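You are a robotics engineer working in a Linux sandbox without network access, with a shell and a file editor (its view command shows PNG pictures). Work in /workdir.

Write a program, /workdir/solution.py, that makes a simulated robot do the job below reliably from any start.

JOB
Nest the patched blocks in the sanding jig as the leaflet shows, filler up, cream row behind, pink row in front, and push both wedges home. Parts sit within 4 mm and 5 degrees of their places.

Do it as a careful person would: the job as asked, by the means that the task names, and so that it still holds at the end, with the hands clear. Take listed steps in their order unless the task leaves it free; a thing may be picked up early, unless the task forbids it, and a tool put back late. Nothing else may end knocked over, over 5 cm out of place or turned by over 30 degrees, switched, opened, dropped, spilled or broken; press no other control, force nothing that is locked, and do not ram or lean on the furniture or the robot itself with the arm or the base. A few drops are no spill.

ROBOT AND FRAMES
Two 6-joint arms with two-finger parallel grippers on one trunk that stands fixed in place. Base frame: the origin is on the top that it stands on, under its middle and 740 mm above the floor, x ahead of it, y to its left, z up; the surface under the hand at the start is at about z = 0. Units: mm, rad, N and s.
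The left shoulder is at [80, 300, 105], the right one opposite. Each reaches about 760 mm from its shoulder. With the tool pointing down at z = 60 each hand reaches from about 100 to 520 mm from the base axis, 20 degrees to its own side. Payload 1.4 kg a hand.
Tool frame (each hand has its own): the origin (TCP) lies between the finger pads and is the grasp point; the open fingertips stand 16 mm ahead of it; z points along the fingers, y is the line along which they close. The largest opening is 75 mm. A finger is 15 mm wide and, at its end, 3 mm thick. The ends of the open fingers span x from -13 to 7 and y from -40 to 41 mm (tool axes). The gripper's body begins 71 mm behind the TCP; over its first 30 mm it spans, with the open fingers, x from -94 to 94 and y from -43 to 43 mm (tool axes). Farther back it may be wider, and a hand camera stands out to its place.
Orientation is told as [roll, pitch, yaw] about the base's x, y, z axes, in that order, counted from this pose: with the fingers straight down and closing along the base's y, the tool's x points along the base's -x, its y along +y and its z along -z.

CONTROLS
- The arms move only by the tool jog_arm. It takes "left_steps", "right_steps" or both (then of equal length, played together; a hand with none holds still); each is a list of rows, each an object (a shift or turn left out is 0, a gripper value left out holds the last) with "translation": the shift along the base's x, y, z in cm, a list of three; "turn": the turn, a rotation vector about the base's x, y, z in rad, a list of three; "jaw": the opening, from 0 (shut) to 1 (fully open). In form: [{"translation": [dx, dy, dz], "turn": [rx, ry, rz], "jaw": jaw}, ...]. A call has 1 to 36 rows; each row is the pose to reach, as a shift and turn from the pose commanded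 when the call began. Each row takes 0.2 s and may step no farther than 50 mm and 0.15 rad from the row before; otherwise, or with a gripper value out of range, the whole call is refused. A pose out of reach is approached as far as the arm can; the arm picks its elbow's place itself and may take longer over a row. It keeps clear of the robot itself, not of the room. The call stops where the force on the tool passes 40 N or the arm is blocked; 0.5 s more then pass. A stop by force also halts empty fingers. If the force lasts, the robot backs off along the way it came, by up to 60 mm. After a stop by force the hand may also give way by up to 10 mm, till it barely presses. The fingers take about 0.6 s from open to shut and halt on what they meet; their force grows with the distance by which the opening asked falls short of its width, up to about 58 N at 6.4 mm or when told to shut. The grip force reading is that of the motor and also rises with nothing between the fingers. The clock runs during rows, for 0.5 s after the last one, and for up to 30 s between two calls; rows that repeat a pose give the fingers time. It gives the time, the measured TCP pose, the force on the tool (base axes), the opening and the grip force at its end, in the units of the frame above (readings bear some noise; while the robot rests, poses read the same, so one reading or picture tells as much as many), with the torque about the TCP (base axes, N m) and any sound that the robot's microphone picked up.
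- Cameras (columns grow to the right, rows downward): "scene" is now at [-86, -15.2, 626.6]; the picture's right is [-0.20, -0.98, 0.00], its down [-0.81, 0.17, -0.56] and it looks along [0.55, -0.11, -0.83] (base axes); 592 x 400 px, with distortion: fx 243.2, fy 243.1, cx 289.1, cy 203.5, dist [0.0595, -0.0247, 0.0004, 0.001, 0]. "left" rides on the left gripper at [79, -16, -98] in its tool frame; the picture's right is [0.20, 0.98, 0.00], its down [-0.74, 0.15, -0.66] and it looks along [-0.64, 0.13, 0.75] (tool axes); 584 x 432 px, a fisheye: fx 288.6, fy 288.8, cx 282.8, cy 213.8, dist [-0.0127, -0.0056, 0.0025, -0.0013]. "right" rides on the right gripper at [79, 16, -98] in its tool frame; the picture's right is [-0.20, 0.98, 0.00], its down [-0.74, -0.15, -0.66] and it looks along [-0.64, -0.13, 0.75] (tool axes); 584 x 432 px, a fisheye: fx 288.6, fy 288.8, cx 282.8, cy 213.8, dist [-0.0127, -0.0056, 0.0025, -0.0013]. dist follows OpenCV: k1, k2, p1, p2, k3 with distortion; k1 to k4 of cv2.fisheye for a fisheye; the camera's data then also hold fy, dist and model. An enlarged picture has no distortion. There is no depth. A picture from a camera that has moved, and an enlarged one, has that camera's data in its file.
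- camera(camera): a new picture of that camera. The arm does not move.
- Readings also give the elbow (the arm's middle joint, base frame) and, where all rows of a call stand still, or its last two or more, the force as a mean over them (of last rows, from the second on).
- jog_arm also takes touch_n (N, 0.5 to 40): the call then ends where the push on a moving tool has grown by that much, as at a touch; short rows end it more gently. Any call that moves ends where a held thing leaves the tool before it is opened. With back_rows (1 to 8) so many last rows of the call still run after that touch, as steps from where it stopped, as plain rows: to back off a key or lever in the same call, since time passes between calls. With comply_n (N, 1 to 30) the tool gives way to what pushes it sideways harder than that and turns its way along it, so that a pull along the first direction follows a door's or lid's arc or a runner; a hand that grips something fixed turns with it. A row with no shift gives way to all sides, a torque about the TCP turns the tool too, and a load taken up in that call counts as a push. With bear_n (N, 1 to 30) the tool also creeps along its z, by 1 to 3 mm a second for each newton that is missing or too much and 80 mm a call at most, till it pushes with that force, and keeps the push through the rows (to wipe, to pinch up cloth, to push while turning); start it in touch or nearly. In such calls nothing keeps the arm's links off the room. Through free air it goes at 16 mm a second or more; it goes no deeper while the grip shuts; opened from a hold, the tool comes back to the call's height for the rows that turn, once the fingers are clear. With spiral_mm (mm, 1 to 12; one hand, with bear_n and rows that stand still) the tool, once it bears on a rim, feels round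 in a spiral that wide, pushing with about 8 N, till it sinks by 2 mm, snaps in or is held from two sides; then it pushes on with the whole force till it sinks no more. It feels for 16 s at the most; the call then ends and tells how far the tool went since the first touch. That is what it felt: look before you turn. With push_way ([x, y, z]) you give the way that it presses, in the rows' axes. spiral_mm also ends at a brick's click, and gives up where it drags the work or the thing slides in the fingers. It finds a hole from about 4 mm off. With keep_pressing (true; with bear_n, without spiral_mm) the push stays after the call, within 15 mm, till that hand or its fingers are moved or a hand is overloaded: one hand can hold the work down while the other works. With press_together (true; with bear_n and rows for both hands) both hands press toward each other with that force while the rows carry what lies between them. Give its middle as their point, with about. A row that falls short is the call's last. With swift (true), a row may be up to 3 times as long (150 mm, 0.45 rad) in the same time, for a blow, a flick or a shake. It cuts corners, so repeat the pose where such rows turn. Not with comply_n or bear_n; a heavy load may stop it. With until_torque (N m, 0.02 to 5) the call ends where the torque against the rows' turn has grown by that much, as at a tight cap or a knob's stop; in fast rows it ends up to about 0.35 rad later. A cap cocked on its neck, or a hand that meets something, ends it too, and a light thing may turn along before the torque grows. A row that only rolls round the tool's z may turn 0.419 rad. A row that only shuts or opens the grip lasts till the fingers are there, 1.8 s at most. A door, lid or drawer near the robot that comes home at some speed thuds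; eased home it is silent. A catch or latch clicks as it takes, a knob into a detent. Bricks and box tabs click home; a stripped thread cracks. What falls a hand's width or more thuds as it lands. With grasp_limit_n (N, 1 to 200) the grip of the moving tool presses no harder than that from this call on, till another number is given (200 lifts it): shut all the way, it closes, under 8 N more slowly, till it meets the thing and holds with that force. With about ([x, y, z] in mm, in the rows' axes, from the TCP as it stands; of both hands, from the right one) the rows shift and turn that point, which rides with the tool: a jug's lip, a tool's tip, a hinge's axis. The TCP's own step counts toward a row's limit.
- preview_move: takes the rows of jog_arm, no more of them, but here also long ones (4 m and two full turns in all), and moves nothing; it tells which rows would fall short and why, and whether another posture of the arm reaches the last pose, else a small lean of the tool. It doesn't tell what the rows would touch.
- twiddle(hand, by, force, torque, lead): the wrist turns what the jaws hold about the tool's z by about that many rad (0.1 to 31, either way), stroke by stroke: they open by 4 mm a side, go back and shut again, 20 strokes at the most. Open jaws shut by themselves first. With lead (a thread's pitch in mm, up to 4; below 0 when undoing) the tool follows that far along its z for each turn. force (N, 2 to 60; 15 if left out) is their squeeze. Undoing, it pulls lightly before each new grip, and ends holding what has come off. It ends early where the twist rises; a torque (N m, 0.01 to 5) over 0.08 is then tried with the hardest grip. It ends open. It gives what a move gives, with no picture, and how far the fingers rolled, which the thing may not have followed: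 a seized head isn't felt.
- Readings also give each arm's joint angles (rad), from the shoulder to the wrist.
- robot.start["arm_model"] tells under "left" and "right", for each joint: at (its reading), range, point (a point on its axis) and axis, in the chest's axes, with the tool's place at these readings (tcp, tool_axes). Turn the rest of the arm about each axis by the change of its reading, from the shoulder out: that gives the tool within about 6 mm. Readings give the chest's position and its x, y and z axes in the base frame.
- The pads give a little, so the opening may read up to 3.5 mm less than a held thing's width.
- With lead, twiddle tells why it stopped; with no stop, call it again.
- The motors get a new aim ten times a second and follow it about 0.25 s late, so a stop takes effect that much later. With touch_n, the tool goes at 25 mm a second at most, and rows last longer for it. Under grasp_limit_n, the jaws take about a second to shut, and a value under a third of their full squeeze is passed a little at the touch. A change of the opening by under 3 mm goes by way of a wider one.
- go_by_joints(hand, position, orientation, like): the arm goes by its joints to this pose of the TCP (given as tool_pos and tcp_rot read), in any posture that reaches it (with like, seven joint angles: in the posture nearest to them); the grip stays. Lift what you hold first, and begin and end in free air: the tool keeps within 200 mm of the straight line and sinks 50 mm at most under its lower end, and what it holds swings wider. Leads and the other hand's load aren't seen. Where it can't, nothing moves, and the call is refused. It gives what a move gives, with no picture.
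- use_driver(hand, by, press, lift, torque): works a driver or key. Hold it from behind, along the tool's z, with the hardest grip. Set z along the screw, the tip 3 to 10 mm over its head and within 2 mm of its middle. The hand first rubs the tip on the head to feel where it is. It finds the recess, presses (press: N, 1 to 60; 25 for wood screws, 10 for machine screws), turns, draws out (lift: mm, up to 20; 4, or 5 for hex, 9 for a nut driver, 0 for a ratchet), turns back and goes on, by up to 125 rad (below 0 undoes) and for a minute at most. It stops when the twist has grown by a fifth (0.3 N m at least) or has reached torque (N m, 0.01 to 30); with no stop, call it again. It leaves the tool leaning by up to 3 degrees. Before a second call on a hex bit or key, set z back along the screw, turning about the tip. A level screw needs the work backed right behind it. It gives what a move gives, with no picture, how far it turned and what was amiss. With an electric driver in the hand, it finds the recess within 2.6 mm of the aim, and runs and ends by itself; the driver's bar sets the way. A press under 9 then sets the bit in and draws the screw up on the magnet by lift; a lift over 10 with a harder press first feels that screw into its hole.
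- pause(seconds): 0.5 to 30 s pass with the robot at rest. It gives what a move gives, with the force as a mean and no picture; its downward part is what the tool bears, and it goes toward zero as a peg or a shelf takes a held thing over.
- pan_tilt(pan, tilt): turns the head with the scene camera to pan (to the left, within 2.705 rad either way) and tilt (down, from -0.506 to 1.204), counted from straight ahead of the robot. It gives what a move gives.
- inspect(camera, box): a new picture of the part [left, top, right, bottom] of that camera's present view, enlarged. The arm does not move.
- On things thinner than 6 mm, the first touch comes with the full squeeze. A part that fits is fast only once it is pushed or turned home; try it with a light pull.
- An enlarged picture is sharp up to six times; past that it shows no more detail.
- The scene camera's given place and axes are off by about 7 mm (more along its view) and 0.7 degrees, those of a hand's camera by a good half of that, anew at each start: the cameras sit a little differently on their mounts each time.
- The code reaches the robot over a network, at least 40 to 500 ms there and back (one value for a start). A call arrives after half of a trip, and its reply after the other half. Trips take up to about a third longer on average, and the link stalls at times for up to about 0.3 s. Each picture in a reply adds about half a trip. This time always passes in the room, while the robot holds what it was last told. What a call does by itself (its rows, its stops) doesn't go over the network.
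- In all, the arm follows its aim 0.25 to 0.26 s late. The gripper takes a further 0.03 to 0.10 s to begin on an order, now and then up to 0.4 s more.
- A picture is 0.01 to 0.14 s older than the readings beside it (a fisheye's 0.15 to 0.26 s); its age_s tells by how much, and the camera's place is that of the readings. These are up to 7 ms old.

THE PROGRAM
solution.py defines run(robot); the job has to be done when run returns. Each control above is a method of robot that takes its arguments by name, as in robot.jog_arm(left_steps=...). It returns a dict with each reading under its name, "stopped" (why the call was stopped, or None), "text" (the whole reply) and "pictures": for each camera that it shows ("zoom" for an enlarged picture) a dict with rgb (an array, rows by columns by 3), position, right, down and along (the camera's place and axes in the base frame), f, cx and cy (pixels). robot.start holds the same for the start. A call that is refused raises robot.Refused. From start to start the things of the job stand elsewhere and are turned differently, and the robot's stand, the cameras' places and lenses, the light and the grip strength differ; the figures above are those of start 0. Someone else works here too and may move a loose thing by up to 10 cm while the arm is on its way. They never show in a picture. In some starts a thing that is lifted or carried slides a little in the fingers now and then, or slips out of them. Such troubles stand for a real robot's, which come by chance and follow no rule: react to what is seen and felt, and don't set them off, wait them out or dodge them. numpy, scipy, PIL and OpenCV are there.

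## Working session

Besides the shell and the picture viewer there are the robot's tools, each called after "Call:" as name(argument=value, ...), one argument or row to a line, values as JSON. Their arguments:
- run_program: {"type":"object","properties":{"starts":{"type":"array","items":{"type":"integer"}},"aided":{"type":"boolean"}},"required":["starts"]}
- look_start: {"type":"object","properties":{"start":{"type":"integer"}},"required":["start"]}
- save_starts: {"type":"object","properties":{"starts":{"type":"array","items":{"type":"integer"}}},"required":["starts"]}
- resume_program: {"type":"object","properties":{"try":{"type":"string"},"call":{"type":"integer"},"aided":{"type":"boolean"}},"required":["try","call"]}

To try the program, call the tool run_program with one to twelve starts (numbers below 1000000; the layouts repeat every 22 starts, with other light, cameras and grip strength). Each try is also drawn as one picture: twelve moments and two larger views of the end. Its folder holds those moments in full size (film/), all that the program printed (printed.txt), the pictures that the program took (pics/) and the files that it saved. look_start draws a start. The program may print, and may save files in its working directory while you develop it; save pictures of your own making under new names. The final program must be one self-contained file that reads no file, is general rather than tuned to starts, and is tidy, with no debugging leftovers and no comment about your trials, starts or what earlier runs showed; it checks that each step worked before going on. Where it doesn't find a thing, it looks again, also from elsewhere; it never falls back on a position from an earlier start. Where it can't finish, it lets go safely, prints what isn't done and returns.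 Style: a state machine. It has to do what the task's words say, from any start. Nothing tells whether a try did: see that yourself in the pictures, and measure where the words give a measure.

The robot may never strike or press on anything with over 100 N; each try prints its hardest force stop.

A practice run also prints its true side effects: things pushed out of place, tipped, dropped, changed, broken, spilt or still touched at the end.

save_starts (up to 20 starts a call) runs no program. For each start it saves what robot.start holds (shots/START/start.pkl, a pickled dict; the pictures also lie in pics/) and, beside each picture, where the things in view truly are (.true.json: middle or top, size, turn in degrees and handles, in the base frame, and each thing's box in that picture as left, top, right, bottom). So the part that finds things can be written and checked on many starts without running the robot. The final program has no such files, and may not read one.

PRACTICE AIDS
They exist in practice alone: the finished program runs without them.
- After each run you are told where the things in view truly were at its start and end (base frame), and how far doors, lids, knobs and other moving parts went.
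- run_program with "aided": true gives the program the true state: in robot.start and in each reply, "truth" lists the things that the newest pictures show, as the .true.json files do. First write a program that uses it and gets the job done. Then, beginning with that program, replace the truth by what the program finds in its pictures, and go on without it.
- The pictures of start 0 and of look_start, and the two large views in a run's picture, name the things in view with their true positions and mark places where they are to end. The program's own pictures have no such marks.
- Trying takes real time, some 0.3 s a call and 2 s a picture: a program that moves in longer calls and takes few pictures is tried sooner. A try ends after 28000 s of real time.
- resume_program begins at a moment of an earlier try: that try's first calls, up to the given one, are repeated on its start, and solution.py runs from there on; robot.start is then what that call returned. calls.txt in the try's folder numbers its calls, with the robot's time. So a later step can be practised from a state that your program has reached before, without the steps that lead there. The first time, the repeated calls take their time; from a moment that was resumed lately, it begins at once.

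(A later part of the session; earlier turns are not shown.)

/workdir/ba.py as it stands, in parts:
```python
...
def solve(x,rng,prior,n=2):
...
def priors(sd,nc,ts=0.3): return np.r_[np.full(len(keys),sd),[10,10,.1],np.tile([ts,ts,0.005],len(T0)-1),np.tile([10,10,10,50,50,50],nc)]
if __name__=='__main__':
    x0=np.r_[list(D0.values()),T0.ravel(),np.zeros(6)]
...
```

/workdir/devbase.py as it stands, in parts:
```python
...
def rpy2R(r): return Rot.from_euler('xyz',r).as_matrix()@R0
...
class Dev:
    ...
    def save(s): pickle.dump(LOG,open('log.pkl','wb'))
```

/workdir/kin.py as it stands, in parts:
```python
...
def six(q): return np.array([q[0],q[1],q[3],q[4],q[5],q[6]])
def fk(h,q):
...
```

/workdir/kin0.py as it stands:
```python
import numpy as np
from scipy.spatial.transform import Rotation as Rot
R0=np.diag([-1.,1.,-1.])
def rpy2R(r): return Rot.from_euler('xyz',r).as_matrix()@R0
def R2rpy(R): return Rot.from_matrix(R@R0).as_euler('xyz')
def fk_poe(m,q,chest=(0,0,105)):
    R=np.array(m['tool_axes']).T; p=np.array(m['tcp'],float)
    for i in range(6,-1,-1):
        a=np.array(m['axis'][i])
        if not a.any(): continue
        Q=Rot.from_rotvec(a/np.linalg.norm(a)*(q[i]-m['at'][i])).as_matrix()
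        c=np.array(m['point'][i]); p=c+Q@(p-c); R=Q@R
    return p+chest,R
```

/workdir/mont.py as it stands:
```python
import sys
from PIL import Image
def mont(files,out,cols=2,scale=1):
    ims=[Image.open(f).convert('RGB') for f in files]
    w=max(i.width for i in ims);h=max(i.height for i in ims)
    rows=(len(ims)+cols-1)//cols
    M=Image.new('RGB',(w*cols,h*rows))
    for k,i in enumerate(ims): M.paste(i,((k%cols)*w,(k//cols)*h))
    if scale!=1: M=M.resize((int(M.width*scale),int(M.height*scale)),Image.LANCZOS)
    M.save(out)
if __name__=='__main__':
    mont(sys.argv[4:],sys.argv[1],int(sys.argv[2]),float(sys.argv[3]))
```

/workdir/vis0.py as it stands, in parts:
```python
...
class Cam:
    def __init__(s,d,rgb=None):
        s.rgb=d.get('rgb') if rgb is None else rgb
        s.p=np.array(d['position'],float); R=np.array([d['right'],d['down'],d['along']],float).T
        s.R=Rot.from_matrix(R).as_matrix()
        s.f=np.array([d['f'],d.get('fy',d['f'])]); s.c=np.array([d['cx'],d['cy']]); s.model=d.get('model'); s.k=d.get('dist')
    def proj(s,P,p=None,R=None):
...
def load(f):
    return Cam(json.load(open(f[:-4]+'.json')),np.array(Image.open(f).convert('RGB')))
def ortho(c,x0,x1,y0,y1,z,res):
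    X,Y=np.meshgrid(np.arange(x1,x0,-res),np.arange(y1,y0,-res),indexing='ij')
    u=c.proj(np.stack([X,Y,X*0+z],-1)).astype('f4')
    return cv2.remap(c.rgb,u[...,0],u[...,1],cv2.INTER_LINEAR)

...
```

```bash
cd /workdir; cat > col.py <<'E'
from vis0 import *
import glob
from PIL import ImageDraw
np.set_printoptions(precision=2,suppress=True,linewidth=200)
pts={}
def feat(c): c=np.log(np.asarray(c,float)+4);return np.stack([c[...,0]-c[...,1],c[...,1]-c[...,2],c[...,1]],-1)
for s in range(20):
    c=load(f'shots/{s}/pics/000_scene.png')
    o=ortho(c,100,550,-450,450,0,5);F=feat(o.reshape(-1,3));F=F[(F[:,0]>0.03)&(F[:,2]>3.8)];ref=np.median(F,0)
    out={}
    for t in json.load(open(f'shots/{s}/pics/000_scene.true.json'))['things']:
        if t['name']=='leaflet':continue
        p=np.array(t['centre']);p[2]=t['size'][2];u=c.proj(p).round().astype(int)
        w=feat(c.rgb[u[1]-5:u[1]+6,u[0]-5:u[0]+6].reshape(-1,3))-ref;n=t['name'].replace('patched ','')[:4]
        k={'crea':w[:,2],'pink':w[:,2]+w[:,0],'clam':w[:,0],'red ':w[:,0]}[n];out.setdefault(n,[]).append(np.median(w[k>=np.percentile(k,85)],0))
    w=feat(o.reshape(-1,3))-ref;w=w[(w[:,1]>0.22)&(w[:,2]>0.1)&(w[:,0]<0.4)&(w[:,0]>0.1)]
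    print(s,np.median(o.reshape(-1,3),0),ref,{k:np.median(v,0) for k,v in out.items()},np.median(w,0))
E
python3 col.py | sed 's/array//g'; python3 - <<'E'
import glob,sys
sys.path.insert(0,'/workdir')
from mont import mont
fs=[]
for s in (1,6):
    fs+=sorted(glob.glob(f'/workdir/runs/007_start{s}/pics/*_scene.png'))[1:]
z=sorted(glob.glob('/workdir/runs/007_start1/pics/*_zoom.png'))
fs+=[z[0],z[1],z[3],z[5]]
mont(fs,'/workdir/v/a.png',3)
E
```

```text
0 [119. 102.  87.] [0.13 0.13 4.65] {'crea': ([-0.07,  0.  ,  0.54]), 'pink': ([ 0.07, -0.01,  0.46]), 'clam': ([ 0.28,  0.24, -0.67]), 'red ': ([ 0.93,  0.16, -0.94])} [0.16 0.26 0.17]
1 [112.  95.  81.] [0.13 0.13 4.58] {'crea': ([-0.06, -0.  ,  0.63]), 'pink': ([ 0.06, -0.01,  0.47]), 'clam': ([ 0.27,  0.19, -0.27]), 'red ': ([ 1.02,  0.2 , -1.03])} [0.17 0.26 0.17]
2 [139. 111.  87.] [0.19 0.22 4.74] {'crea': ([-0.08, -0.02,  0.64]), 'pink': ([ 0.06, -0.02,  0.42]), 'clam': ([ 0.29,  0.32, -0.87]), 'red ': ([ 0.9 ,  0.15, -0.62])} [0.15 0.27 0.14]
3 [127. 107.  91.] [0.15 0.13 4.7 ] {'crea': ([-0.07,  0.01,  0.66]), 'pink': ([ 0.06, -0.01,  0.4 ]), 'clam': ([ 0.26,  0.17, -0.25]), 'red ': ([ 0.87,  0.12, -0.74])} [0.16 0.26 0.14]
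4 [142. 122. 103.] [0.14 0.15 4.82] {'crea': ([-0.11, -0.01,  0.71]), 'pink': ([ 0.06, -0.01,  0.45]), 'clam': ([ 0.29,  0.29, -0.8 ]), 'red ': ([ 0.37, -0.  , -0.6 ])} [0.15 0.26 0.16]
5 [119. 102.  87.] [0.13 0.14 4.65] {'crea': ([-0.07,  0.  ,  0.65]), 'pink': ([ 0.06, -0.01,  0.48]), 'clam': ([ 0.3 ,  0.27, -0.74]), 'red ': ([ 0.93,  0.17, -1.16])} [0.16 0.27 0.19]
6 [114.  93.  78.] [0.18 0.15 4.58] {'crea': ([-0.07,  0.  ,  0.63]), 'pink': ([ 0.07, -0.  ,  0.46]), 'clam': ([ 0.27,  0.19, -0.31]), 'red ': ([ 0.9 ,  0.2 , -1.08])} [0.17 0.26 0.16]
7 [128. 106.  84.] [0.18 0.21 4.71] {'crea': ([-0.08, -0.01,  0.7 ]), 'pink': ([ 0.07, -0.01,  0.45]), 'clam': ([ 0.26,  0.19, -0.32]), 'red ': ([ 0.47,  0.09, -0.87])} [0.16 0.28 0.17]
8 [117. 102.  93.] [0.12 0.08 4.65] {'crea': ([-0.08,  0.01,  0.64]), 'pink': ([ 0.07, -0.01,  0.46]), 'clam': ([ 0.27,  0.18, -0.34]), 'red ': ([ 0.99,  0.17, -1.03])} [0.16 0.26 0.16]
9 [115.   96.   80.5] [0.16 0.14 4.61] {'crea': ([-0.07,  0.01,  0.69]), 'pink': ([ 0.06, -0.  ,  0.43]), 'clam': ([ 0.29,  0.26, -0.72]), 'red ': ([ 1.07,  0.27, -1.32])} [0.17 0.27 0.13]
10 [121. 108.  95.] [0.1  0.11 4.71] {'crea': ([-0.07,  0.  ,  0.66]), 'pink': ([ 0.08, -0.  ,  0.37]), 'clam': ([ 0.25,  0.17, -0.29]), 'red ': ([ 0.97,  0.18, -1.07])} [0.16 0.26 0.15]
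11 [135. 111.  94.] [0.17 0.15 4.74] {'crea': ([-0.07, -0.  ,  0.61]), 'pink': ([ 0.07, -0.02,  0.44]), 'clam': ([ 0.28,  0.2 , -0.45]), 'red ': ([ 0.56,  0.1 , -0.74])} [0.14 0.26 0.15]
12 [122. 102.  83.] [0.15 0.18 4.65] {'crea': ([-0.08, -0.  ,  0.68]), 'pink': ([ 0.06, -0.02,  0.45]), 'clam': ([ 0.3 ,  0.28, -0.79]), 'red ': ([ 1.01,  0.22, -1.08])} [0.16 0.26 0.14]
13 [121. 106.  90.] [0.11 0.13 4.68] {'crea': ([-0.06,  0.01,  0.68]), 'pink': ([ 0.06, -0.01,  0.46]), 'clam': ([ 0.31,  0.26, -0.75]), 'red ': ([ 0.85,  0.13, -0.89])} [0.17 0.26 0.19]
14 [137. 115. 100.] [0.15 0.12 4.76] {'crea': ([-0.06,  0.01,  0.57]), 'pink': ([ 0.07, -0.01,  0.4 ]), 'clam': ([ 0.27,  0.19, -0.47]), 'red ': ([ 0.44,  0.03, -0.87])} [0.14 0.26 0.14]
15 [122. 107.  92.] [0.12 0.13 4.69] {'crea': ([-0.06,  0.  ,  0.71]), 'pink': ([ 0.06, -0.02,  0.45]), 'clam': ([ 0.25,  0.16, -0.24]), 'red ': ([ 0.91,  0.15, -0.77])} [0.16 0.29 0.18]
16 [117. 101.  89.] [0.14 0.12 4.64] {'crea': ([-0.07,  0.01,  0.65]), 'pink': ([ 0.07, -0.01,  0.44]), 'clam': ([ 0.24,  0.16, -0.26]), 'red ': ([ 1.02,  0.21, -0.96])} [0.17 0.28 0.17]
17 [121. 101.  82.] [0.16 0.18 4.64] {'crea': ([-0.08,  0.  ,  0.68]), 'pink': ([ 0.07, -0.01,  0.41]), 'clam': ([ 0.31,  0.26, -0.74]), 'red ': ([ 0.9 ,  0.16, -1.05])} [0.16 0.26 0.13]
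18 [130. 112.  97.] [0.13 0.11 4.74] {'crea': ([-0.08, -0.  ,  0.73]), 'pink': ([ 0.07, -0.01,  0.46]), 'clam': ([ 0.28,  0.23, -0.78]), 'red ': ([ 0.96,  0.16, -1.15])} [0.15 0.26 0.18]
19 [101.  87.  77.] [0.13 0.11 4.51] {'crea': ([-0.06,  0.01,  0.68]), 'pink': ([ 0.09, -0.  ,  0.39]), 'clam': ([ 0.24,  0.15, -0.28]), 'red ': ([ 1.03,  0.2 , -1.01])} [0.16 0.26 0.19]
```

View /workdir/v/a.png

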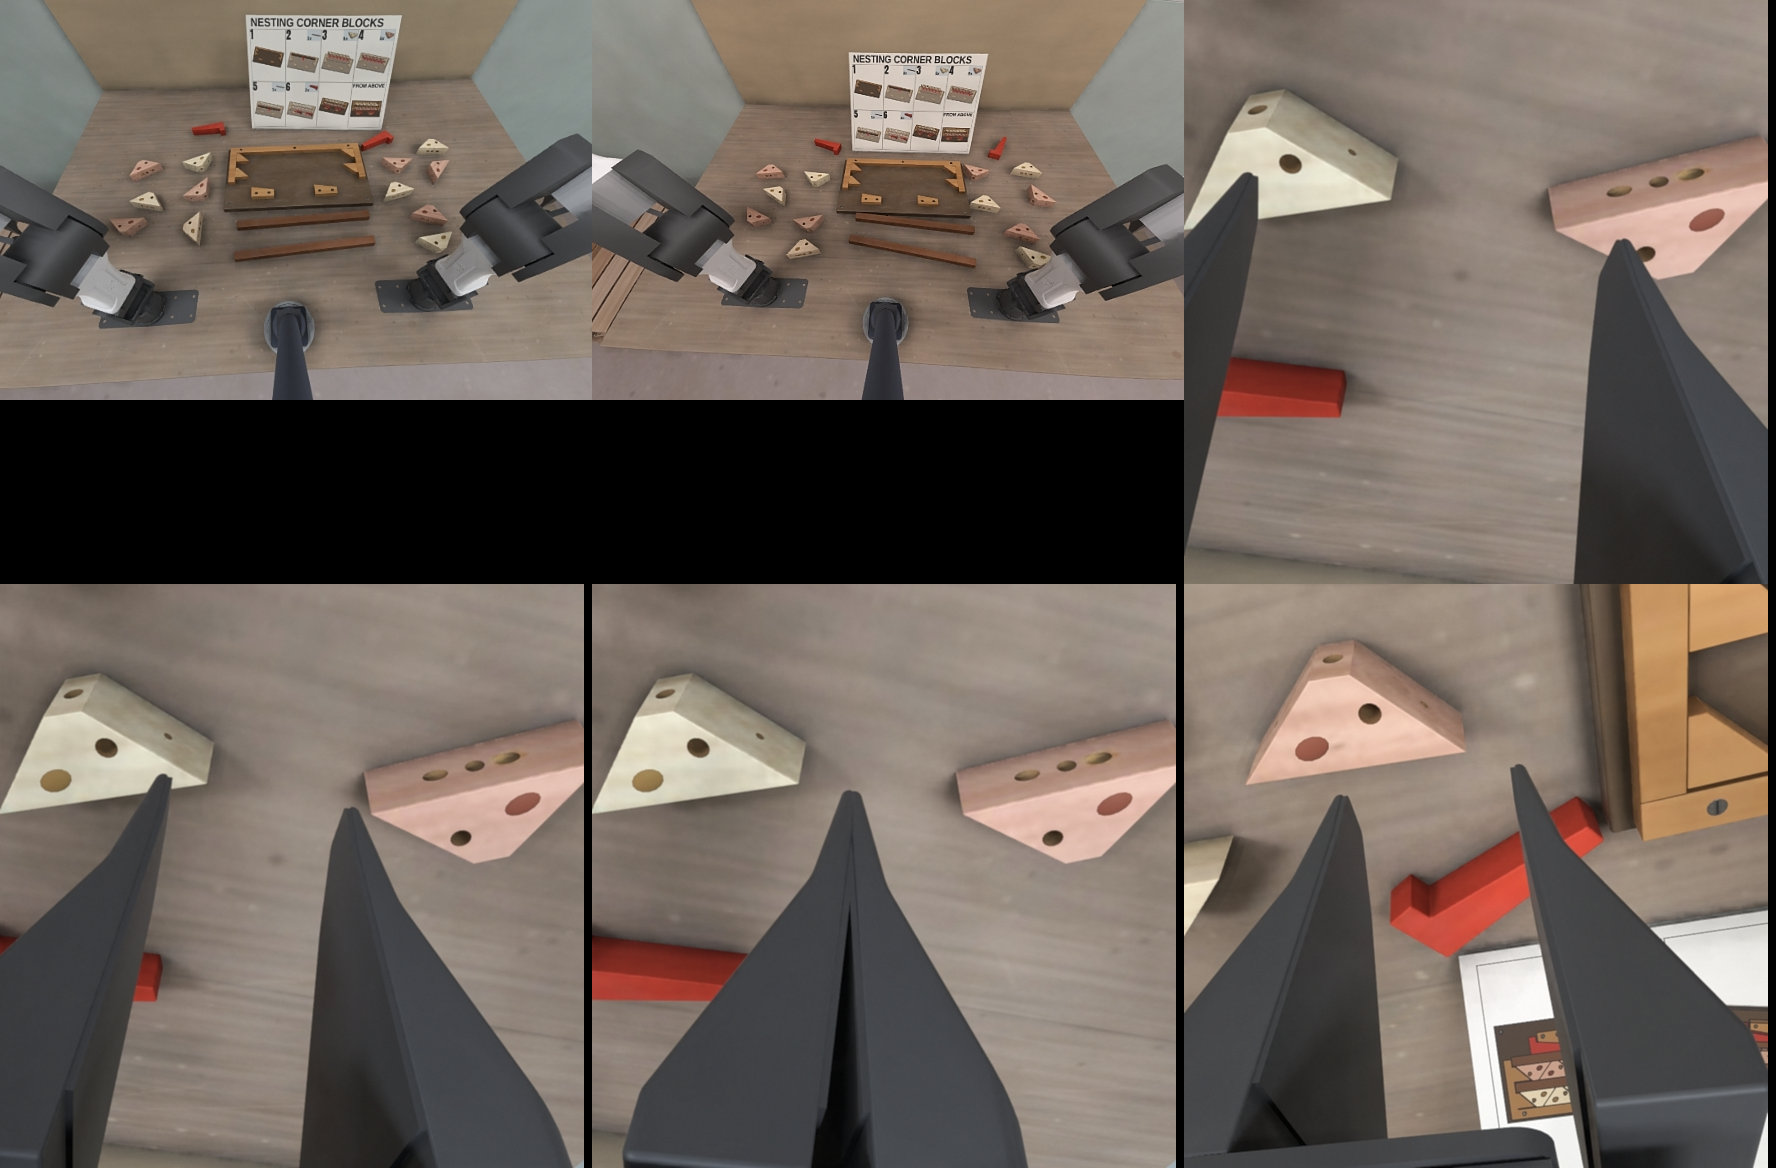

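```bash
cd /workdir; cat > data0.py <<'E'
from vis0 import *
import glob,pickle
from kin import *
from kin0 import rpy2R
def run_pics(run):
    L=pickle.load(open(run+'/log.pkl','rb'));fs=sorted(glob.glob(run+'/pics/*.png'))[3:];out=[];k=0;last=L[0][3];prev=None
    for name,tag,kw,r,cmd,dt in L[1:]:
        if 'left_tool_pos' in r: prev,last=last,r
        if name in('camera','inspect'):
            out.append(dict(tag=tag,name=name,f=fs[k],r=last,prev=prev,cmd=cmd,truth=r.get('truth')));k+=1
    assert k==len(fs)
    return out
E
python3 - <<'E'
from data0 import *
P=run_pics('runs/007_start6')
F=[p for p in P if p['tag']==('finger','right') and p['name']=='camera']
ims=[]
for p in (F[0],F[2]):
    c=load(p['f']);print(p['r']['right_opening'])
    im=(255*(c.rgb[140:432,90:510]/255.)**0.55).astype('u1');im=cv2.resize(im,None,fx=2,fy=2,interpolation=cv2.INTER_CUBIC)
    for x in range(100,510,50): cv2.line(im,((x-90)*2,0),((x-90)*2,12),(255,255,0));cv2.putText(im,str(x),((x-90)*2,24),0,0.4,(255,255,0))
    for y in range(150,432,50): cv2.line(im,(0,(y-140)*2),(12,(y-140)*2),(255,255,0));cv2.putText(im,str(y),(14,(y-140)*2),0,0.4,(255,255,0))
    ims.append(im)
Image.fromarray(np.hstack(ims)).save('v/a.png')
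print([p['r']['right_opening'] for p in F],[p['r']['right_grasp_force'] for p in F])
E
```

```text
75.5
19.0
[75.5, 35.7, 19.0, 0.0] [0.1, 0.1, 0.1, 39.9]
```

View /workdir/v/a.png

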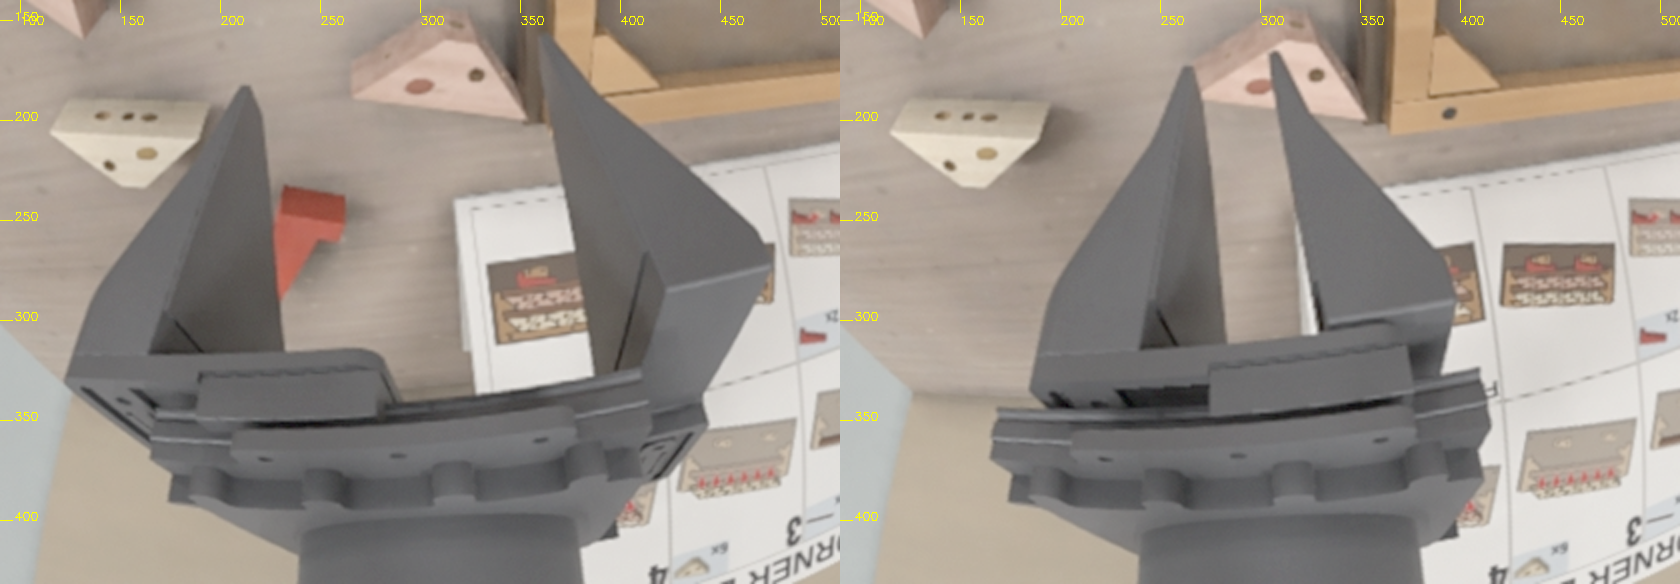

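```bash
cd /workdir; cat >> vis0.py <<'E'
def rays(c,u):
    m=(np.asarray(u,float)-c.c)/c.f
    if c.model=='fisheye':
        r=np.linalg.norm(m,axis=-1,keepdims=True)+1e-12;t=r.copy();k=c.k
        for _ in range(6): t=r/(1+t*t*(k[0]+t*t*(k[1]+t*t*(k[2]+t*t*k[3]))))
        return np.concatenate([m/r*np.sin(t),np.cos(t)],-1)
    v=np.concatenate([m,np.ones_like(m[...,:1])],-1);return v/np.linalg.norm(v,axis=-1,keepdims=True)
E
python3 - <<'E'
from data0 import *
np.set_printoptions(precision=2,suppress=True,linewidth=200)
M={'left':[],'right':[]}
for s in (0,1,6):
  for p in run_pics(f'runs/007_start{s}'):
    if p['name']=='camera' and p['tag'][0] in('view','finger'):
        h=p['tag'][1];c=load(p['f']);R=rpy2R(p['r'][h+'_tcp_rot']);M[h].append(np.r_[R.T@(c.p-p['r'][h+'_tool_pos']),(R.T@c.R).T.ravel()*100])
        pf,Rf=fk(h,six(p['r'][h+'_joint angles']))
        M.setdefault(h+'fk',[]).append(np.r_[Rf.T@(c.p-pf),(Rf.T@c.R).T.ravel()*100])
for h in M: print(h,np.mean(M[h],0),'\n   ',np.std(M[h],0))
m=np.mean(M['right'],0);p=m[:3];R=m[3:].reshape(3,3).T/100
c=load('shots/0/pics/000_right.png')
for n,s,a,b in [('tip',1,(361.5,159),(308,167)),('knee',1,(390,187.5),(325,196)),('outer',1,(467.5,256),(390,267.5)),('oc',1,(475.5,271),(397,290)),('ic',1,(424,285),(332.5,301)),('tip',-1,(213,183.5),(264,173.5)),('far',-1,(220.5,197.5),(271,190)),('knee',-1,(192.5,215),(247.5,210)),('outer',-1,(137.5,287.5),(197.5,284))]:
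    A=np.zeros((3,3));B=np.zeros(3)
    for u,o in((a,75.5),(b,19)):
        d=R@rays(c,u);Q=np.eye(3)-np.outer(d,d);A+=Q;B+=Q@(p-[0,s*o/2,0])
    print(n,s,np.linalg.solve(A,B))
E
```

```text
left [ 78.66 -16.   -97.84  20.3   97.92  -0.03 -73.85  15.29 -65.67 -64.3   13.35  75.41] 
    [0.33 0.32 0.25 0.12 0.02 0.12 0.09 0.13 0.1  0.09 0.11 0.08]
right [ 78.77  15.74 -97.08 -20.29  97.92  -0.02 -73.83 -15.31 -65.69 -64.33 -13.31  75.4 ] 
    [0.58 0.39 0.3  0.12 0.02 0.11 0.09 0.12 0.1  0.1  0.11 0.09]
leftfk [ 78.67 -16.   -97.82  20.27  97.92  -0.02 -73.85  15.27 -65.67 -64.31  13.33  75.41] 
    [0.35 0.34 0.26 0.12 0.03 0.12 0.08 0.12 0.09 0.09 0.12 0.08]
rightfk [ 78.77  15.73 -97.05 -20.28  97.92  -0.01 -73.82 -15.3  -65.7  -64.33 -13.32  75.39] 
    [0.61 0.41 0.34 0.12 0.03 0.11 0.1  0.12 0.11 0.11 0.12 0.1 ]
tip 1 [-0.78  3.08 29.68]
knee 1 [ 3.44  8.73 -2.16]
outer 1 [  4.24  25.27 -44.55]
oc 1 [  3.03  25.89 -51.44]
ic 1 [  4.97   5.81 -52.92]
tip -1 [ 1.64 -0.52 26.9 ]
far -1 [-7.48  1.04 25.03]
knee -1 [-1.07 -7.99  4.57]
outer -1 [  2.25 -22.26 -38.76]
```

```bash
mkdir -p /workdir/src; cd /workdir; cat > src/a_geom.py <<'E'
import cv2
import numpy as np
from scipy.spatial import ConvexHull
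from scipy.spatial.transform import Rotation

DEG = np.pi / 180


# ---------------------------------------------------------------- poses (4 x 4, mm)

def shift(x=0.0, y=0.0, z=0.0):
    pose = np.eye(4)
    pose[:3, 3] = x, y, z
    return pose


def turn(x=0.0, y=0.0, z=0.0):
    """The turn by the rotation vector (x, y, z)."""
    pose = np.eye(4)
    pose[:3, :3] = cv2.Rodrigues(np.array([x, y, z], float))[0]
    return pose


def planar(x, y, yaw, z=0.0):
    return shift(x, y, z) @ turn(z=yaw)


def inverse(pose):
    back = np.eye(4)
    back[:3, :3] = pose[:3, :3].T
    back[:3, 3] = -pose[:3, :3].T @ pose[:3, 3]
    return back


def apply(pose, points):
    return np.asarray(points, float) @ pose[:3, :3].T + pose[:3, 3]


def nudged(pose, step):
    """The pose shifted by step[:3] and turned about its own origin by step[3:] (outer axes)."""
    new = turn(*step[3:]) @ pose
    new[:3, 3] = pose[:3, 3] + step[:3]
    return new


def step_between(old, new):
    """The step that nudges old to new."""
    rotvec = Rotation.from_matrix(new[:3, :3] @ old[:3, :3].T).as_rotvec()
    return np.r_[new[:3, 3] - old[:3, 3], rotvec]


def yaw_of(pose):
    return np.arctan2(pose[1, 0], pose[0, 0])


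def tilt_of(pose):
    return np.arccos(np.clip(pose[2, 2], -1, 1))


def levelled(pose, z):
    return planar(pose[0, 3], pose[1, 3], yaw_of(pose), z)


def wrap(angle):
    return (angle + np.pi) % (2 * np.pi) - np.pi


def spread(mm_xy, mm_z, deg_tilt, deg_yaw):
    """A covariance of pose steps."""
    return np.diag(np.square([mm_xy, mm_xy, mm_z, deg_tilt * DEG, deg_tilt * DEG, deg_yaw * DEG]))


# ---------------------------------------------------------------- shapes

def box(x0, x1, y0, y1):
    return [(x0, y0), (x1, y0), (x1, y1), (x0, y1)]


def prism(outline, z0, z1):
    return np.array([[(x, y, z) for x, y in outline] for z in (z0, z1)], float)


class Shape:
    """Convex solids, each a lower and an upper ring of corners, with samples along their edges."""

    def __init__(self, solids, plain=(), ovals=(), pitch=2.5):
        self.solids = list(solids) + list(plain)
        self.faces = [np.unique(ConvexHull(s.reshape(-1, 3)).equations.round(6), axis=0)
                      for s in self.solids]
        self.corners = np.concatenate([s.reshape(-1, 3) for s in self.solids])
        self.radius = np.linalg.norm(self.corners, axis=1).max()
        rows = []
        for k, solid in enumerate(solids):
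            own = np.concatenate(list(self._edges(solid, pitch)))
            for faces in self.faces[:k] + self.faces[k + 1:len(solids)]:
                own = own[(own[:, :3] @ faces[:, :3].T + faces[:, 3]).max(1) > 0.7]
            rows.append(own)
        for x, y, z, a, b in ovals:
            t = np.linspace(0, 2 * np.pi, 10, endpoint=False)[:, None]
            c, s, one = np.cos(t), np.sin(t), np.ones_like(t)
            rows.append(np.hstack([x + a * c, y + b * s, z * one, -a * s, b * c, 0 * t,
                                   one * [0, 0, 1, 0, 0, 1, 1]]))
        rows = np.concatenate(rows)
        self.points = rows[:, :3]
        self.tangents = rows[:, 3:6] / np.linalg.norm(rows[:, 3:6], axis=1, keepdims=True)
        self.sides = rows[:, 6:12].reshape(-1, 2, 3)
        self.weights = rows[:, 12]

    @staticmethod
    def _edges(solid, pitch):
        low, high = solid
        count, middle = len(low), solid.mean((0, 1))

        def normal(a, b, on_face):
            n = np.cross(a, b)
            return n / np.linalg.norm(n) * np.sign(n @ (on_face - middle))

        walls = [normal(high[(i + 1) % count] - low[i], high[i] - low[(i + 1) % count],
                        solid[:, [i, (i + 1) % count]].mean((0, 1))) for i in range(count)]
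        foot, top = (normal(r[2] - r[0], r[3] - r[1], r.mean(0)) for r in solid)
        for i in range(count):
            j = (i + 1) % count
            for a, b, n1, n2, weight in ((high[i], high[j], top, walls[i], 1.0),
                                         (low[i], high[i], walls[i - 1], walls[i], 0.7),
                                         (low[i], low[j], foot, walls[i], 0.4)):
                n = max(1, int(np.linalg.norm(b - a) / pitch))
                at = a + (b - a) * ((np.arange(n) + 0.5) / n)[:, None]
                yield np.hstack([at, np.tile(np.r_[b - a, n1, n2, weight], (n, 1))])

    def gap(self, points):
        """A lower bound of each point's distance from the shape; below 0 inside it."""
        return np.min([(points @ f[:, :3].T + f[:, 3]).max(-1) for f in self.faces], axis=0)

    def hides(self, eye, points):
        """Which points lie behind the shape as seen from the eye (all in the shape's frame)."""
        hidden = np.zeros(len(points), bool)
        for faces in self.faces:
            start = faces[:, :3] @ eye + faces[:, 3] + 0.2
            drop = start - (points @ faces[:, :3].T + faces[:, 3] + 0.2)
            cross = start / np.where(np.abs(drop) < 1e-9, 1e-9, drop)
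            enter = np.where(drop > -1e-9, cross, 0).max(1)
            leave = np.where(drop <= -1e-9, cross, 1).min(1)
            hidden |= np.maximum(enter, 0) < np.minimum(leave, 1)
        return hidden


class Thing:
    def __init__(self, kind, shape, pose):
        self.kind, self.shape, self.pose = kind, shape, pose

    def gap(self, points):
        return self.shape.gap(apply(inverse(self.pose), points))
E
cat > src/c_view.py <<'E'
from a_geom import *


# ---------------------------------------------------------------- pictures and edge fitting

class View:
    """One picture with its lens, the camera's believed pose and a mask of what is of no use."""

    def __init__(self, picture, pose=None):
        self.rgb = np.ascontiguousarray(picture["rgb"])
        self.focal = np.array([picture["f"], picture.get("fy", picture["f"])], float)
        self.centre = np.array([picture["cx"], picture["cy"]], float)
        self.model, self.dist = picture.get("model"), picture.get("dist")
        self.told = np.eye(4)
        axes = np.array([picture["right"], picture["down"], picture["along"]], float).T
        self.told[:3, :3] = Rotation.from_matrix(axes).as_matrix()
        self.told[:3, 3] = picture["position"]
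        self.pose = self.told if pose is None else pose
        self.smooth = cv2.GaussianBlur(self.rgb.astype(np.float32), (0, 0), 0.6)
        rim = cv2.morphologyEx((self.rgb.max(2) < 12).astype(np.uint8), cv2.MORPH_OPEN, np.ones((5, 5)))
        self.masked = cv2.dilate(rim, np.ones((9, 9)))
        self.masked[:2] = self.masked[-2:] = self.masked[:, :2] = self.masked[:, -2:] = 1

    def project(self, points):
        local = (points - self.pose[:3, 3]) @ self.pose[:3, :3]
        k = self.dist
        if self.model == "fisheye":
            r = np.hypot(local[..., 0], local[..., 1]) + 1e-9
            t = np.minimum(np.arctan2(r, local[..., 2]), 1.6)
            s = t * t
            flat = local[..., :2] * (t * (1 + s * (k[0] + s * (k[1] + s * (k[2] + s * k[3])))) / r)[..., None]
        else:
            flat = local[..., :2] / np.maximum(local[..., 2:], 1e-3)
            if self.model == "radial":
                x, y = flat[..., 0], flat[..., 1]
                s = np.minimum(x * x + y * y, 2.6)
                gain = 1 + s * (k[0] + s * (k[1] + s * k[4]))
                flat = np.stack([x * gain + 2 * k[2] * x * y + k[3] * (s + 2 * x * x),
                                 y * gain + 2 * k[3] * x * y + k[2] * (s + 2 * y * y)], -1)
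        return np.clip(flat * self.focal + self.centre, -9999, 9999)

    def usable(self, pixels):
        rows, cols = self.masked.shape
        at = np.rint(pixels).astype(int)
        return self.masked[np.clip(at[..., 1], 0, rows - 1), np.clip(at[..., 0], 0, cols - 1)] == 0

    def colours(self, pixels, image=None):
        """The picture's values at an n x m array of pixels."""
        at = pixels.astype(np.float32)
        return cv2.remap(self.smooth if image is None else image, at[..., 0], at[..., 1],
                         cv2.INTER_LINEAR, borderMode=cv2.BORDER_REPLICATE)

    def mask_out(self, thing, margin=3):
        cover = np.zeros_like(self.masked)
        for solid in thing.shape.solids:
            corners = apply(thing.pose, solid.reshape(-1, 3))
            between = corners + np.linspace(0, 1, 9)[:, None, None, None] * (corners[:, None] - corners)
            hull = cv2.convexHull(np.rint(self.project(between.reshape(-1, 3))).astype(np.int32))
            cv2.fillConvexPoly(cover, hull, 1)
        self.masked |= cv2.dilate(cover, np.ones((2 * margin + 1,) * 2))

    def edges(self, thing, others=(), outline_only=False):
        """The thing's edge samples that show: points, pixels, normals in the picture, weights."""
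        shape, eye = thing.shape, self.pose[:3, 3]
        sight = apply(inverse(thing.pose), eye) - shape.points
        sight /= np.linalg.norm(sight, axis=1, keepdims=True)
        facing = np.einsum("nij,nj->ni", shape.sides, sight)
        most, least = facing.max(1), facing.min(1)
        keep = (most > 0.12) & ((least < 0) if outline_only else (least < 0) | (least > 0.08))
        points = apply(thing.pose, shape.points)
        pixels = self.project(points)
        keep &= self.usable(pixels)
        for other in [thing] + [o for o in others if o is not thing]:
            if keep.any() and (other is thing or self._may_hide(other, thing)):
                back = inverse(other.pose)
                keep[keep] = ~other.shape.hides(apply(back, eye), apply(back, points[keep]))
        along = self.project(points[keep] + 0.2 * shape.tangents[keep] @ thing.pose[:3, :3].T) - pixels[keep]
        length = np.linalg.norm(along, axis=1) + 1e-9
        normals = along[:, ::-1] * [-1, 1] / length[:, None]
        return points[keep], pixels[keep], normals, shape.weights[keep] * np.minimum(1, length / 0.15)

    def _may_hide(self, other, thing):
        ray, to = thing.pose[:3, 3] - self.pose[:3, 3], other.pose[:3, 3] - self.pose[:3, 3]
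        off = to - ray * np.clip(to @ ray / (ray @ ray), 0, 1)
        return np.linalg.norm(off) < other.shape.radius + thing.shape.radius

    def contrast(self, pixels, normals, reach, step=0.5):
        """Colour contrast across each edge sample, at offsets of up to reach pixels."""
        offsets = np.arange(-reach - 2 * step, reach + 2.01 * step, step)
        line = pixels[:, None] + normals[:, None] * offsets[:, None]
        along = normals[:, None, ::-1] * [-1, 1]
        profile = sum(self.colours(line + k * along) for k in (-1.2, 0, 1.2)) / 3
        change = profile[:, 2:] - profile[:, :-2]
        grey = change.mean(2, keepdims=True)
        return offsets[1:-1], np.sqrt(3 * grey[..., 0] ** 2 + 4 * ((change - grey) ** 2).sum(2))

    def find_edges(self, pixels, normals, reach):
        """Offset and strength of the best edge near each sample."""
        offsets, strength = self.contrast(pixels, normals, reach)
        inner = strength[:, 1:-1]
        peak = (inner >= strength[:, :-2]) & (inner > strength[:, 2:])
        merit = peak * np.sqrt(inner) * np.exp(-0.9 * (offsets[1:-1] / reach) ** 2)
        rows, k = np.arange(len(pixels)), merit.argmax(1) + 1
        a, b, c = strength[rows, k - 1], strength[rows, k], strength[rows, k + 1]
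        found = offsets[k] + 0.5 * np.clip(0.5 * (a - c) / np.minimum(a - 2 * b + c, -1e-6), -1, 1)
        return found, b * peak.any(1)

    def slopes(self, points, pixels, normals, about):
        """How each sample moves along its normal per step of its body about the given point."""
        grad = np.stack([((self.project(points + 0.05 * axis) - pixels) * normals).sum(1) / 0.05
                         for axis in np.eye(3)], 1)
        return np.hstack([grad, np.cross(points - about, grad)])

    def agreement(self, thing, others=(), outline_only=False):
        """The share of the thing's visible edges that the picture bears out, and their number."""
        _, pixels, normals, weights = self.edges(thing, others, outline_only)
        if len(pixels) < 5:
            return 0.0, 0
        found, strength = self.find_edges(pixels, normals, 2.5)
        return float(np.average((np.abs(found) < 1.0) & (strength > 5), weights=weights)), len(pixels)


EDGE_NOISE = 1.2


def edge_equations(view, things, others, about, reach, outline_only=False):
    """Slopes, offsets and weights of all edges of the things that are found in the view."""
    parts = [view.edges(thing, others, outline_only) for thing in things]
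    points, pixels, normals, weights = (np.concatenate(column) for column in zip(*parts))
    if len(points) == 0:
        return np.zeros((0, 6)), np.zeros(0), np.zeros(0)
    found, strength = view.find_edges(pixels, normals, reach)
    return view.slopes(points, pixels, normals, about), found, weights * np.clip((strength - 3) / 12, 0, 1)


def refine(pose, prior, covariance, equations, reaches):
    """Robust fit of a pose to edges. equations(pose, reach) searches them anew each round."""
    stiffness = np.linalg.inv(covariance)
    for reach in reaches:
        slopes, found, weights = equations(pose, reach)
        off, step = step_between(prior, pose), np.zeros(6)
        for softness in (0.6, 0.3, 0.2):
            trust = weights / (1 + ((found - slopes @ step) / (softness * reach)) ** 2) ** 2 / EDGE_NOISE ** 2
            normal = slopes.T @ (slopes * trust[:, None]) + stiffness
            step = np.linalg.solve(normal, slopes.T @ (trust * found) - stiffness @ off)
        pose = nudged(pose, step)
    return pose, np.linalg.inv(normal)


def fit_thing(views, thing, others, covariance, reaches=(5, 3, 2, 2), prior=None):
    """Move the thing to where the views show it. Returns the covariance of its pose."""
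    def equations(pose, reach):
        thing.pose = pose
        parts = [edge_equations(view, [thing], others, pose[:3, 3], reach) for view in views]
        return [np.concatenate(column) for column in zip(*parts)]

    thing.pose, left = refine(thing.pose, thing.pose if prior is None else prior, covariance, equations, reaches)
    return left


def fit_camera(views, things, others, covariance, reaches=(5, 3, 2, 2), prior=None, outline_only=False):
    """Move the camera that took all the views to where they fit the things."""
    def equations(pose, reach):
        for view in views:
            view.pose = pose
        parts = [edge_equations(view, things, others, pose[:3, 3], reach, outline_only) for view in views]
        slopes, found, weights = (np.concatenate(column) for column in zip(*parts))
        return -slopes, found, weights

    start = views[0].pose
    pose, left = refine(start, start if prior is None else prior, covariance, equations, reaches)
    for view in views:
        view.pose = pose
    return left


def best_steps(view, things, others, about, steps, count=1, blur=1.5, outline_only=False):
    """Of many trial steps of the things about a point, those that lay most edges on contrast."""
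    parts = [view.edges(thing, others, outline_only) for thing in things]
    points, pixels, normals, weights = (np.concatenate(column) for column in zip(*parts))
    if len(points) < 5:
        return np.zeros((1, 6))
    some = slice(None, None, 1 + len(points) // 500)
    points, pixels, normals, weights = points[some], pixels[some], normals[some], weights[some]
    moves = view.slopes(points, pixels, normals, about) @ steps.T
    reach = min(60, int(np.abs(moves).max()) + 2)
    offsets, strength = view.contrast(pixels, normals, reach, step=1.0)
    strength = np.sqrt(np.clip(strength - 4, 0, 50)).astype(np.float32)
    strength *= view.usable(pixels[:, None] + normals[:, None] * offsets[:, None])
    strength = cv2.GaussianBlur(strength, (int(blur * 3) * 2 + 1, 1), blur)
    at = np.clip(np.rint(moves - offsets[0]).astype(int), 0, len(offsets) - 1)
    scores = weights @ np.take_along_axis(strength, at, 1)
    chosen = []
    for _ in range(count):
        chosen.append(scores.argmax())
        scores[np.abs(moves - moves[:, chosen[-1:]]).mean(0) < 3 * blur] = -1
    return steps[chosen]


def grid(*axes):
    """All combinations of six ranges, each given as (half width, count) or 0."""
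    ranges = [np.linspace(-axis[0], axis[0], axis[1]) if axis else [0.0] for axis in axes]
    return np.stack(np.meshgrid(*ranges), -1).reshape(-1, 6)
E
cat > fing.py <<'E'
import sys;sys.path.insert(0,'src')
from c_view import *
from data0 import run_pics,json,Image,pickle
np.set_printoptions(precision=2,suppress=True,linewidth=200)
def pic(f):
    d=json.load(open(f[:-4]+'.json'));d['rgb']=np.array(Image.open(f).convert('RGB'));return d
def mount(h):
    s=1 if h=='left' else -1;M=np.eye(4)
    M[:3,:3]=Rotation.from_matrix(np.array([[20.29*s,97.92,0],[-73.84,15.3*s,-65.68],[-64.32,13.33*s,75.4]]).T/100).as_matrix();M[:3,3]=78.7,-15.9*s,-97.5
    return M
Z=[16,0,-40,-60]
# per section: x near(outer), x near(inner), x far, y inner, y outer
F0=np.array([[5,5,-8,0,2.5],[6,6,-16,0,7.5],[6,6,-50,1.5,23],[5,5,-50,3,25.]])
def finger(F,s,Z=Z):
    ring=lambda f,z:[(f[0],s*f[4],z),(f[1],s*f[3],z),(f[2],s*f[3],z),(f[2]*0.6+f[0]*0.4,s*f[4],z)]
    return [np.array([ring(F[i+1],Z[i+1]),ring(F[i],Z[i])]) for i in range(len(F)-1)]
if __name__=='__main__':
    ims=[]
    for s in (0,1,6):
        P=[p for p in run_pics(f'runs/007_start{s}') if p['tag'][0]=='finger' and p['name']=='camera']
        for p in (P[0],P[6]):
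            h=p['tag'][1];v=View(pic(p['f']),mount(h));o=p['r'][h+'_opening'];im=(255*(v.rgb/255.)**0.55).astype('u1')
            for sd in(1,-1):
                t=Thing('f',Shape(finger(F0,sd)),shift(0,sd*o/2,0))
                for u in v.edges(t,outline_only=True)[1]: cv2.circle(im,tuple(np.rint(u).astype(int)),1,(0,255,0),-1)
            ims.append(im[130:380,70:520])
    Image.fromarray(np.vstack([np.hstack(ims[0::2]),np.hstack(ims[1::2])])).save('v/a.png')
E
python3 fing.py
```

```text
(no output)
```

View /workdir/v/a.png

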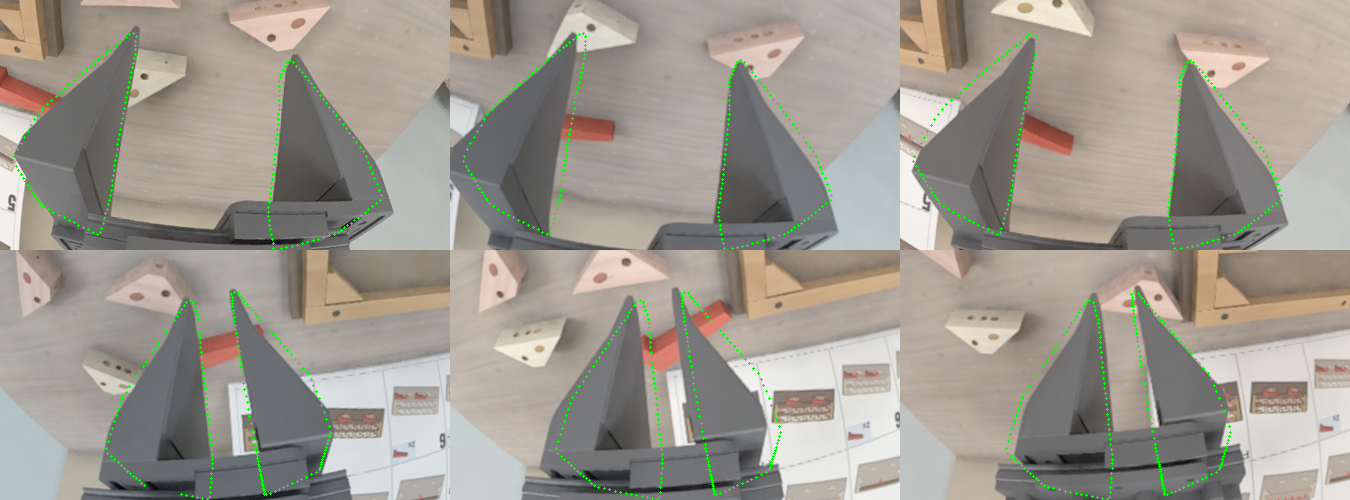

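```bash
cd /workdir; cat > fing2.py <<'E'
from fing import *
groups=[]
for s in (0,1,6):
    for h in('left','right'):
        groups.append([(h,View(pic(p['f']),mount(h)),p['r'][h+'_opening']) for p in run_pics(f'runs/007_start{s}') if p['tag']==('finger',h)])
for s in range(20):
    if s in(0,1,6):continue
    st=pickle.load(open(f'shots/{s}/start.pkl','rb'))
    for h in('left','right'): groups.append([(h,View(st['pictures'][h],mount(h)),st[h+'_opening'])])
# params: sections (xnear,xfar,yin,yout,z)
P0=np.array([[6.5,-7,0,2.5,16],[6.5,-16,0,5,4],[6.5,-28,0.3,8,-10],[6,-50,1.5,23,-42.]])
def shape(P,s):
    sh=Shape(finger(P[:,[0,0,1,2,3]],s,P[:,4]),pitch=2)
    return sh
def things(P,o,S=None):
    S=S or {s:shape(P,s) for s in(1,-1)}
    return [Thing('f',S[s],shift(0,s*o/2,0)) for s in(1,-1)]
cov=spread(3,3,.3,.3)
P=P0.copy();poses=[mount(g[0][0]) for g in groups]
def shapes(P):
    S={s:shape(P,s) for s in(1,-1)}
    for sh in S.values(): sh.weights=np.where(sh.points[:,2]>P[-1,4]+1,1.,0)
    return S
S=shapes(P)
for k,g in enumerate(groups):
    h,v,o=g[0];T=things(P,o,S)
    st=best_steps(v,T,T,np.zeros(3),grid((9,13),(9,13),(9,13),0,0,0),outline_only=True)[0]
    poses[k]=nudged(poses[k],-st)
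def bary(P,pts,s):
    # express each sample as a blend of the corners -> linear map from params
    out=[]
    def ring(P): return np.array([[(f[0],s*f[3],f[4]),(f[0],s*f[2],f[4]),(f[1],s*f[2],f[4]),(f[1]*.6+f[0]*.4,s*f[3],f[4])] for f in P])
    C=ring(P);dC=np.stack([ring(P+np.eye(P.size)[i].reshape(P.shape))-C for i in range(P.size)],-1)
    E=[((i,j),(i+1,j)) for i in range(len(P)-1) for j in range(4)]+[((i,j),(i,(j+1)%4)) for i in range(len(P)) for j in range(4)]
    A=np.array([C[a] for a,b in E]);B=np.array([C[b] for a,b in E])
    t=np.clip(((pts[:,None]-A)*(B-A)).sum(2)/((B-A)**2).sum(1),0,1);d=np.linalg.norm(A+(B-A)*t[...,None]-pts[:,None],axis=2);e=d.argmin(1);t=t[np.arange(len(e)),e]
    dA=np.array([dC[a] for a,b in E]);dB=np.array([dC[b] for a,b in E])
    return dA[e]*(1-t)[:,None,None]+dB[e]*t[:,None,None]
for reach in(8,8,6,5,4,3,3,2,2,2,2):
    S=shapes(P);n=P.size+6*len(groups);H=np.zeros((n,n));b=np.zeros(n);allr=[]
    for k,g in enumerate(groups):
        ix=np.r_[np.arange(P.size),P.size+6*k+np.arange(6)]
        for h,v,o in g:
            v.pose=poses[k];T=things(P,o,S)
            for t,s in zip(T,(1,-1)):
                pts,px,nr,w=v.edges(t,T,True)
                rr=reach*(1 if v.model else 2)
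                f,st=v.find_edges(px,nr,rr);sl=v.slopes(pts,px,nr,poses[k][:3,3])
                J=np.c_[np.einsum('ni,nip->np',sl[:,:3],bary(P,pts-t.pose[:3,3],s)),-sl]
                w=w*(st>15)/(1+(f/(.3*rr))**2)**2*(1 if v.model else 0.3)
                H[np.ix_(ix,ix)]+=J.T@(J*w[:,None]);b[ix]+=J.T@(w*f);allr+=list(f[w>0])
        j=ix[P.size:];K=np.linalg.inv(cov);H[np.ix_(j,j)]+=K;b[j]-=K@step_between(mount(g[0][0]),poses[k])
    sd=np.full(P.shape,5.);sd[0,4]=float(sys.argv[1]);i=np.arange(P.size);H[i,i]+=1/sd.ravel()**2;b[i]-=(P-P0).ravel()/sd.ravel()**2
    x=np.linalg.solve(H,b);P=P+x[:P.size].reshape(P.shape)
    poses=[nudged(p,x[P.size+6*k:P.size+6*k+6]) for k,p in enumerate(poses)]
print(np.median(np.abs(allr)),np.percentile(np.abs(allr),90));print(P)
E=np.array([step_between(mount(g[0][0]),p)*[1,1,1,57.3,57.3,57.3] for g,p in zip(groups,poses)]);print(E[:6],E.mean(0),E.std(0))
print(np.std([ (mount(g[0][0])[:3,:3].T@e[:3]) for g,e in zip(groups,E)],0))
ims=[]
for g in groups[:3]:
  for h,v,o in(g[3],g[5]):
    T=things(P,o);im=v.rgb.copy()
    for t in T:
        for u in v.edges(t,T,True)[1]: cv2.circle(im,tuple(np.rint(u).astype(int)),1,(0,255,0),-1)
    ims.append(im[120:470])
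Image.fromarray(np.vstack([np.hstack(ims[0::2]),np.hstack(ims[1::2])])).save('v/a.png')
E
python3 fing2.py 5
```

```text
0.15792417526245117 0.5481571041047576
[[  5.92  -5.05   0.1    2.87  16.01]
 [  6.   -17.52   0.07   5.32   2.05]
 [  6.22 -29.76   0.9    7.59 -11.53]
 [  6.42 -54.65   2.56  18.96 -39.32]]
[[-2.14 -2.04 -0.94 -0.07 -0.24 -0.03]
 [-1.78  0.23  1.45 -0.39 -0.13  0.27]
 [-1.95  3.53  5.42  0.38 -0.12  0.03]
 [-1.17  4.1  -1.78  0.12 -0.15 -0.27]
 [ 1.61 -0.6   1.99 -0.25  0.09  0.37]
 [ 2.97 -1.75 -9.92 -0.05  0.14 -0.3 ]] [ 0.06  0.12  0.01 -0.04 -0.   -0.02] [3.3  2.5  4.17 0.19 0.12 0.17]
[2.51 2.36 4.76]
```

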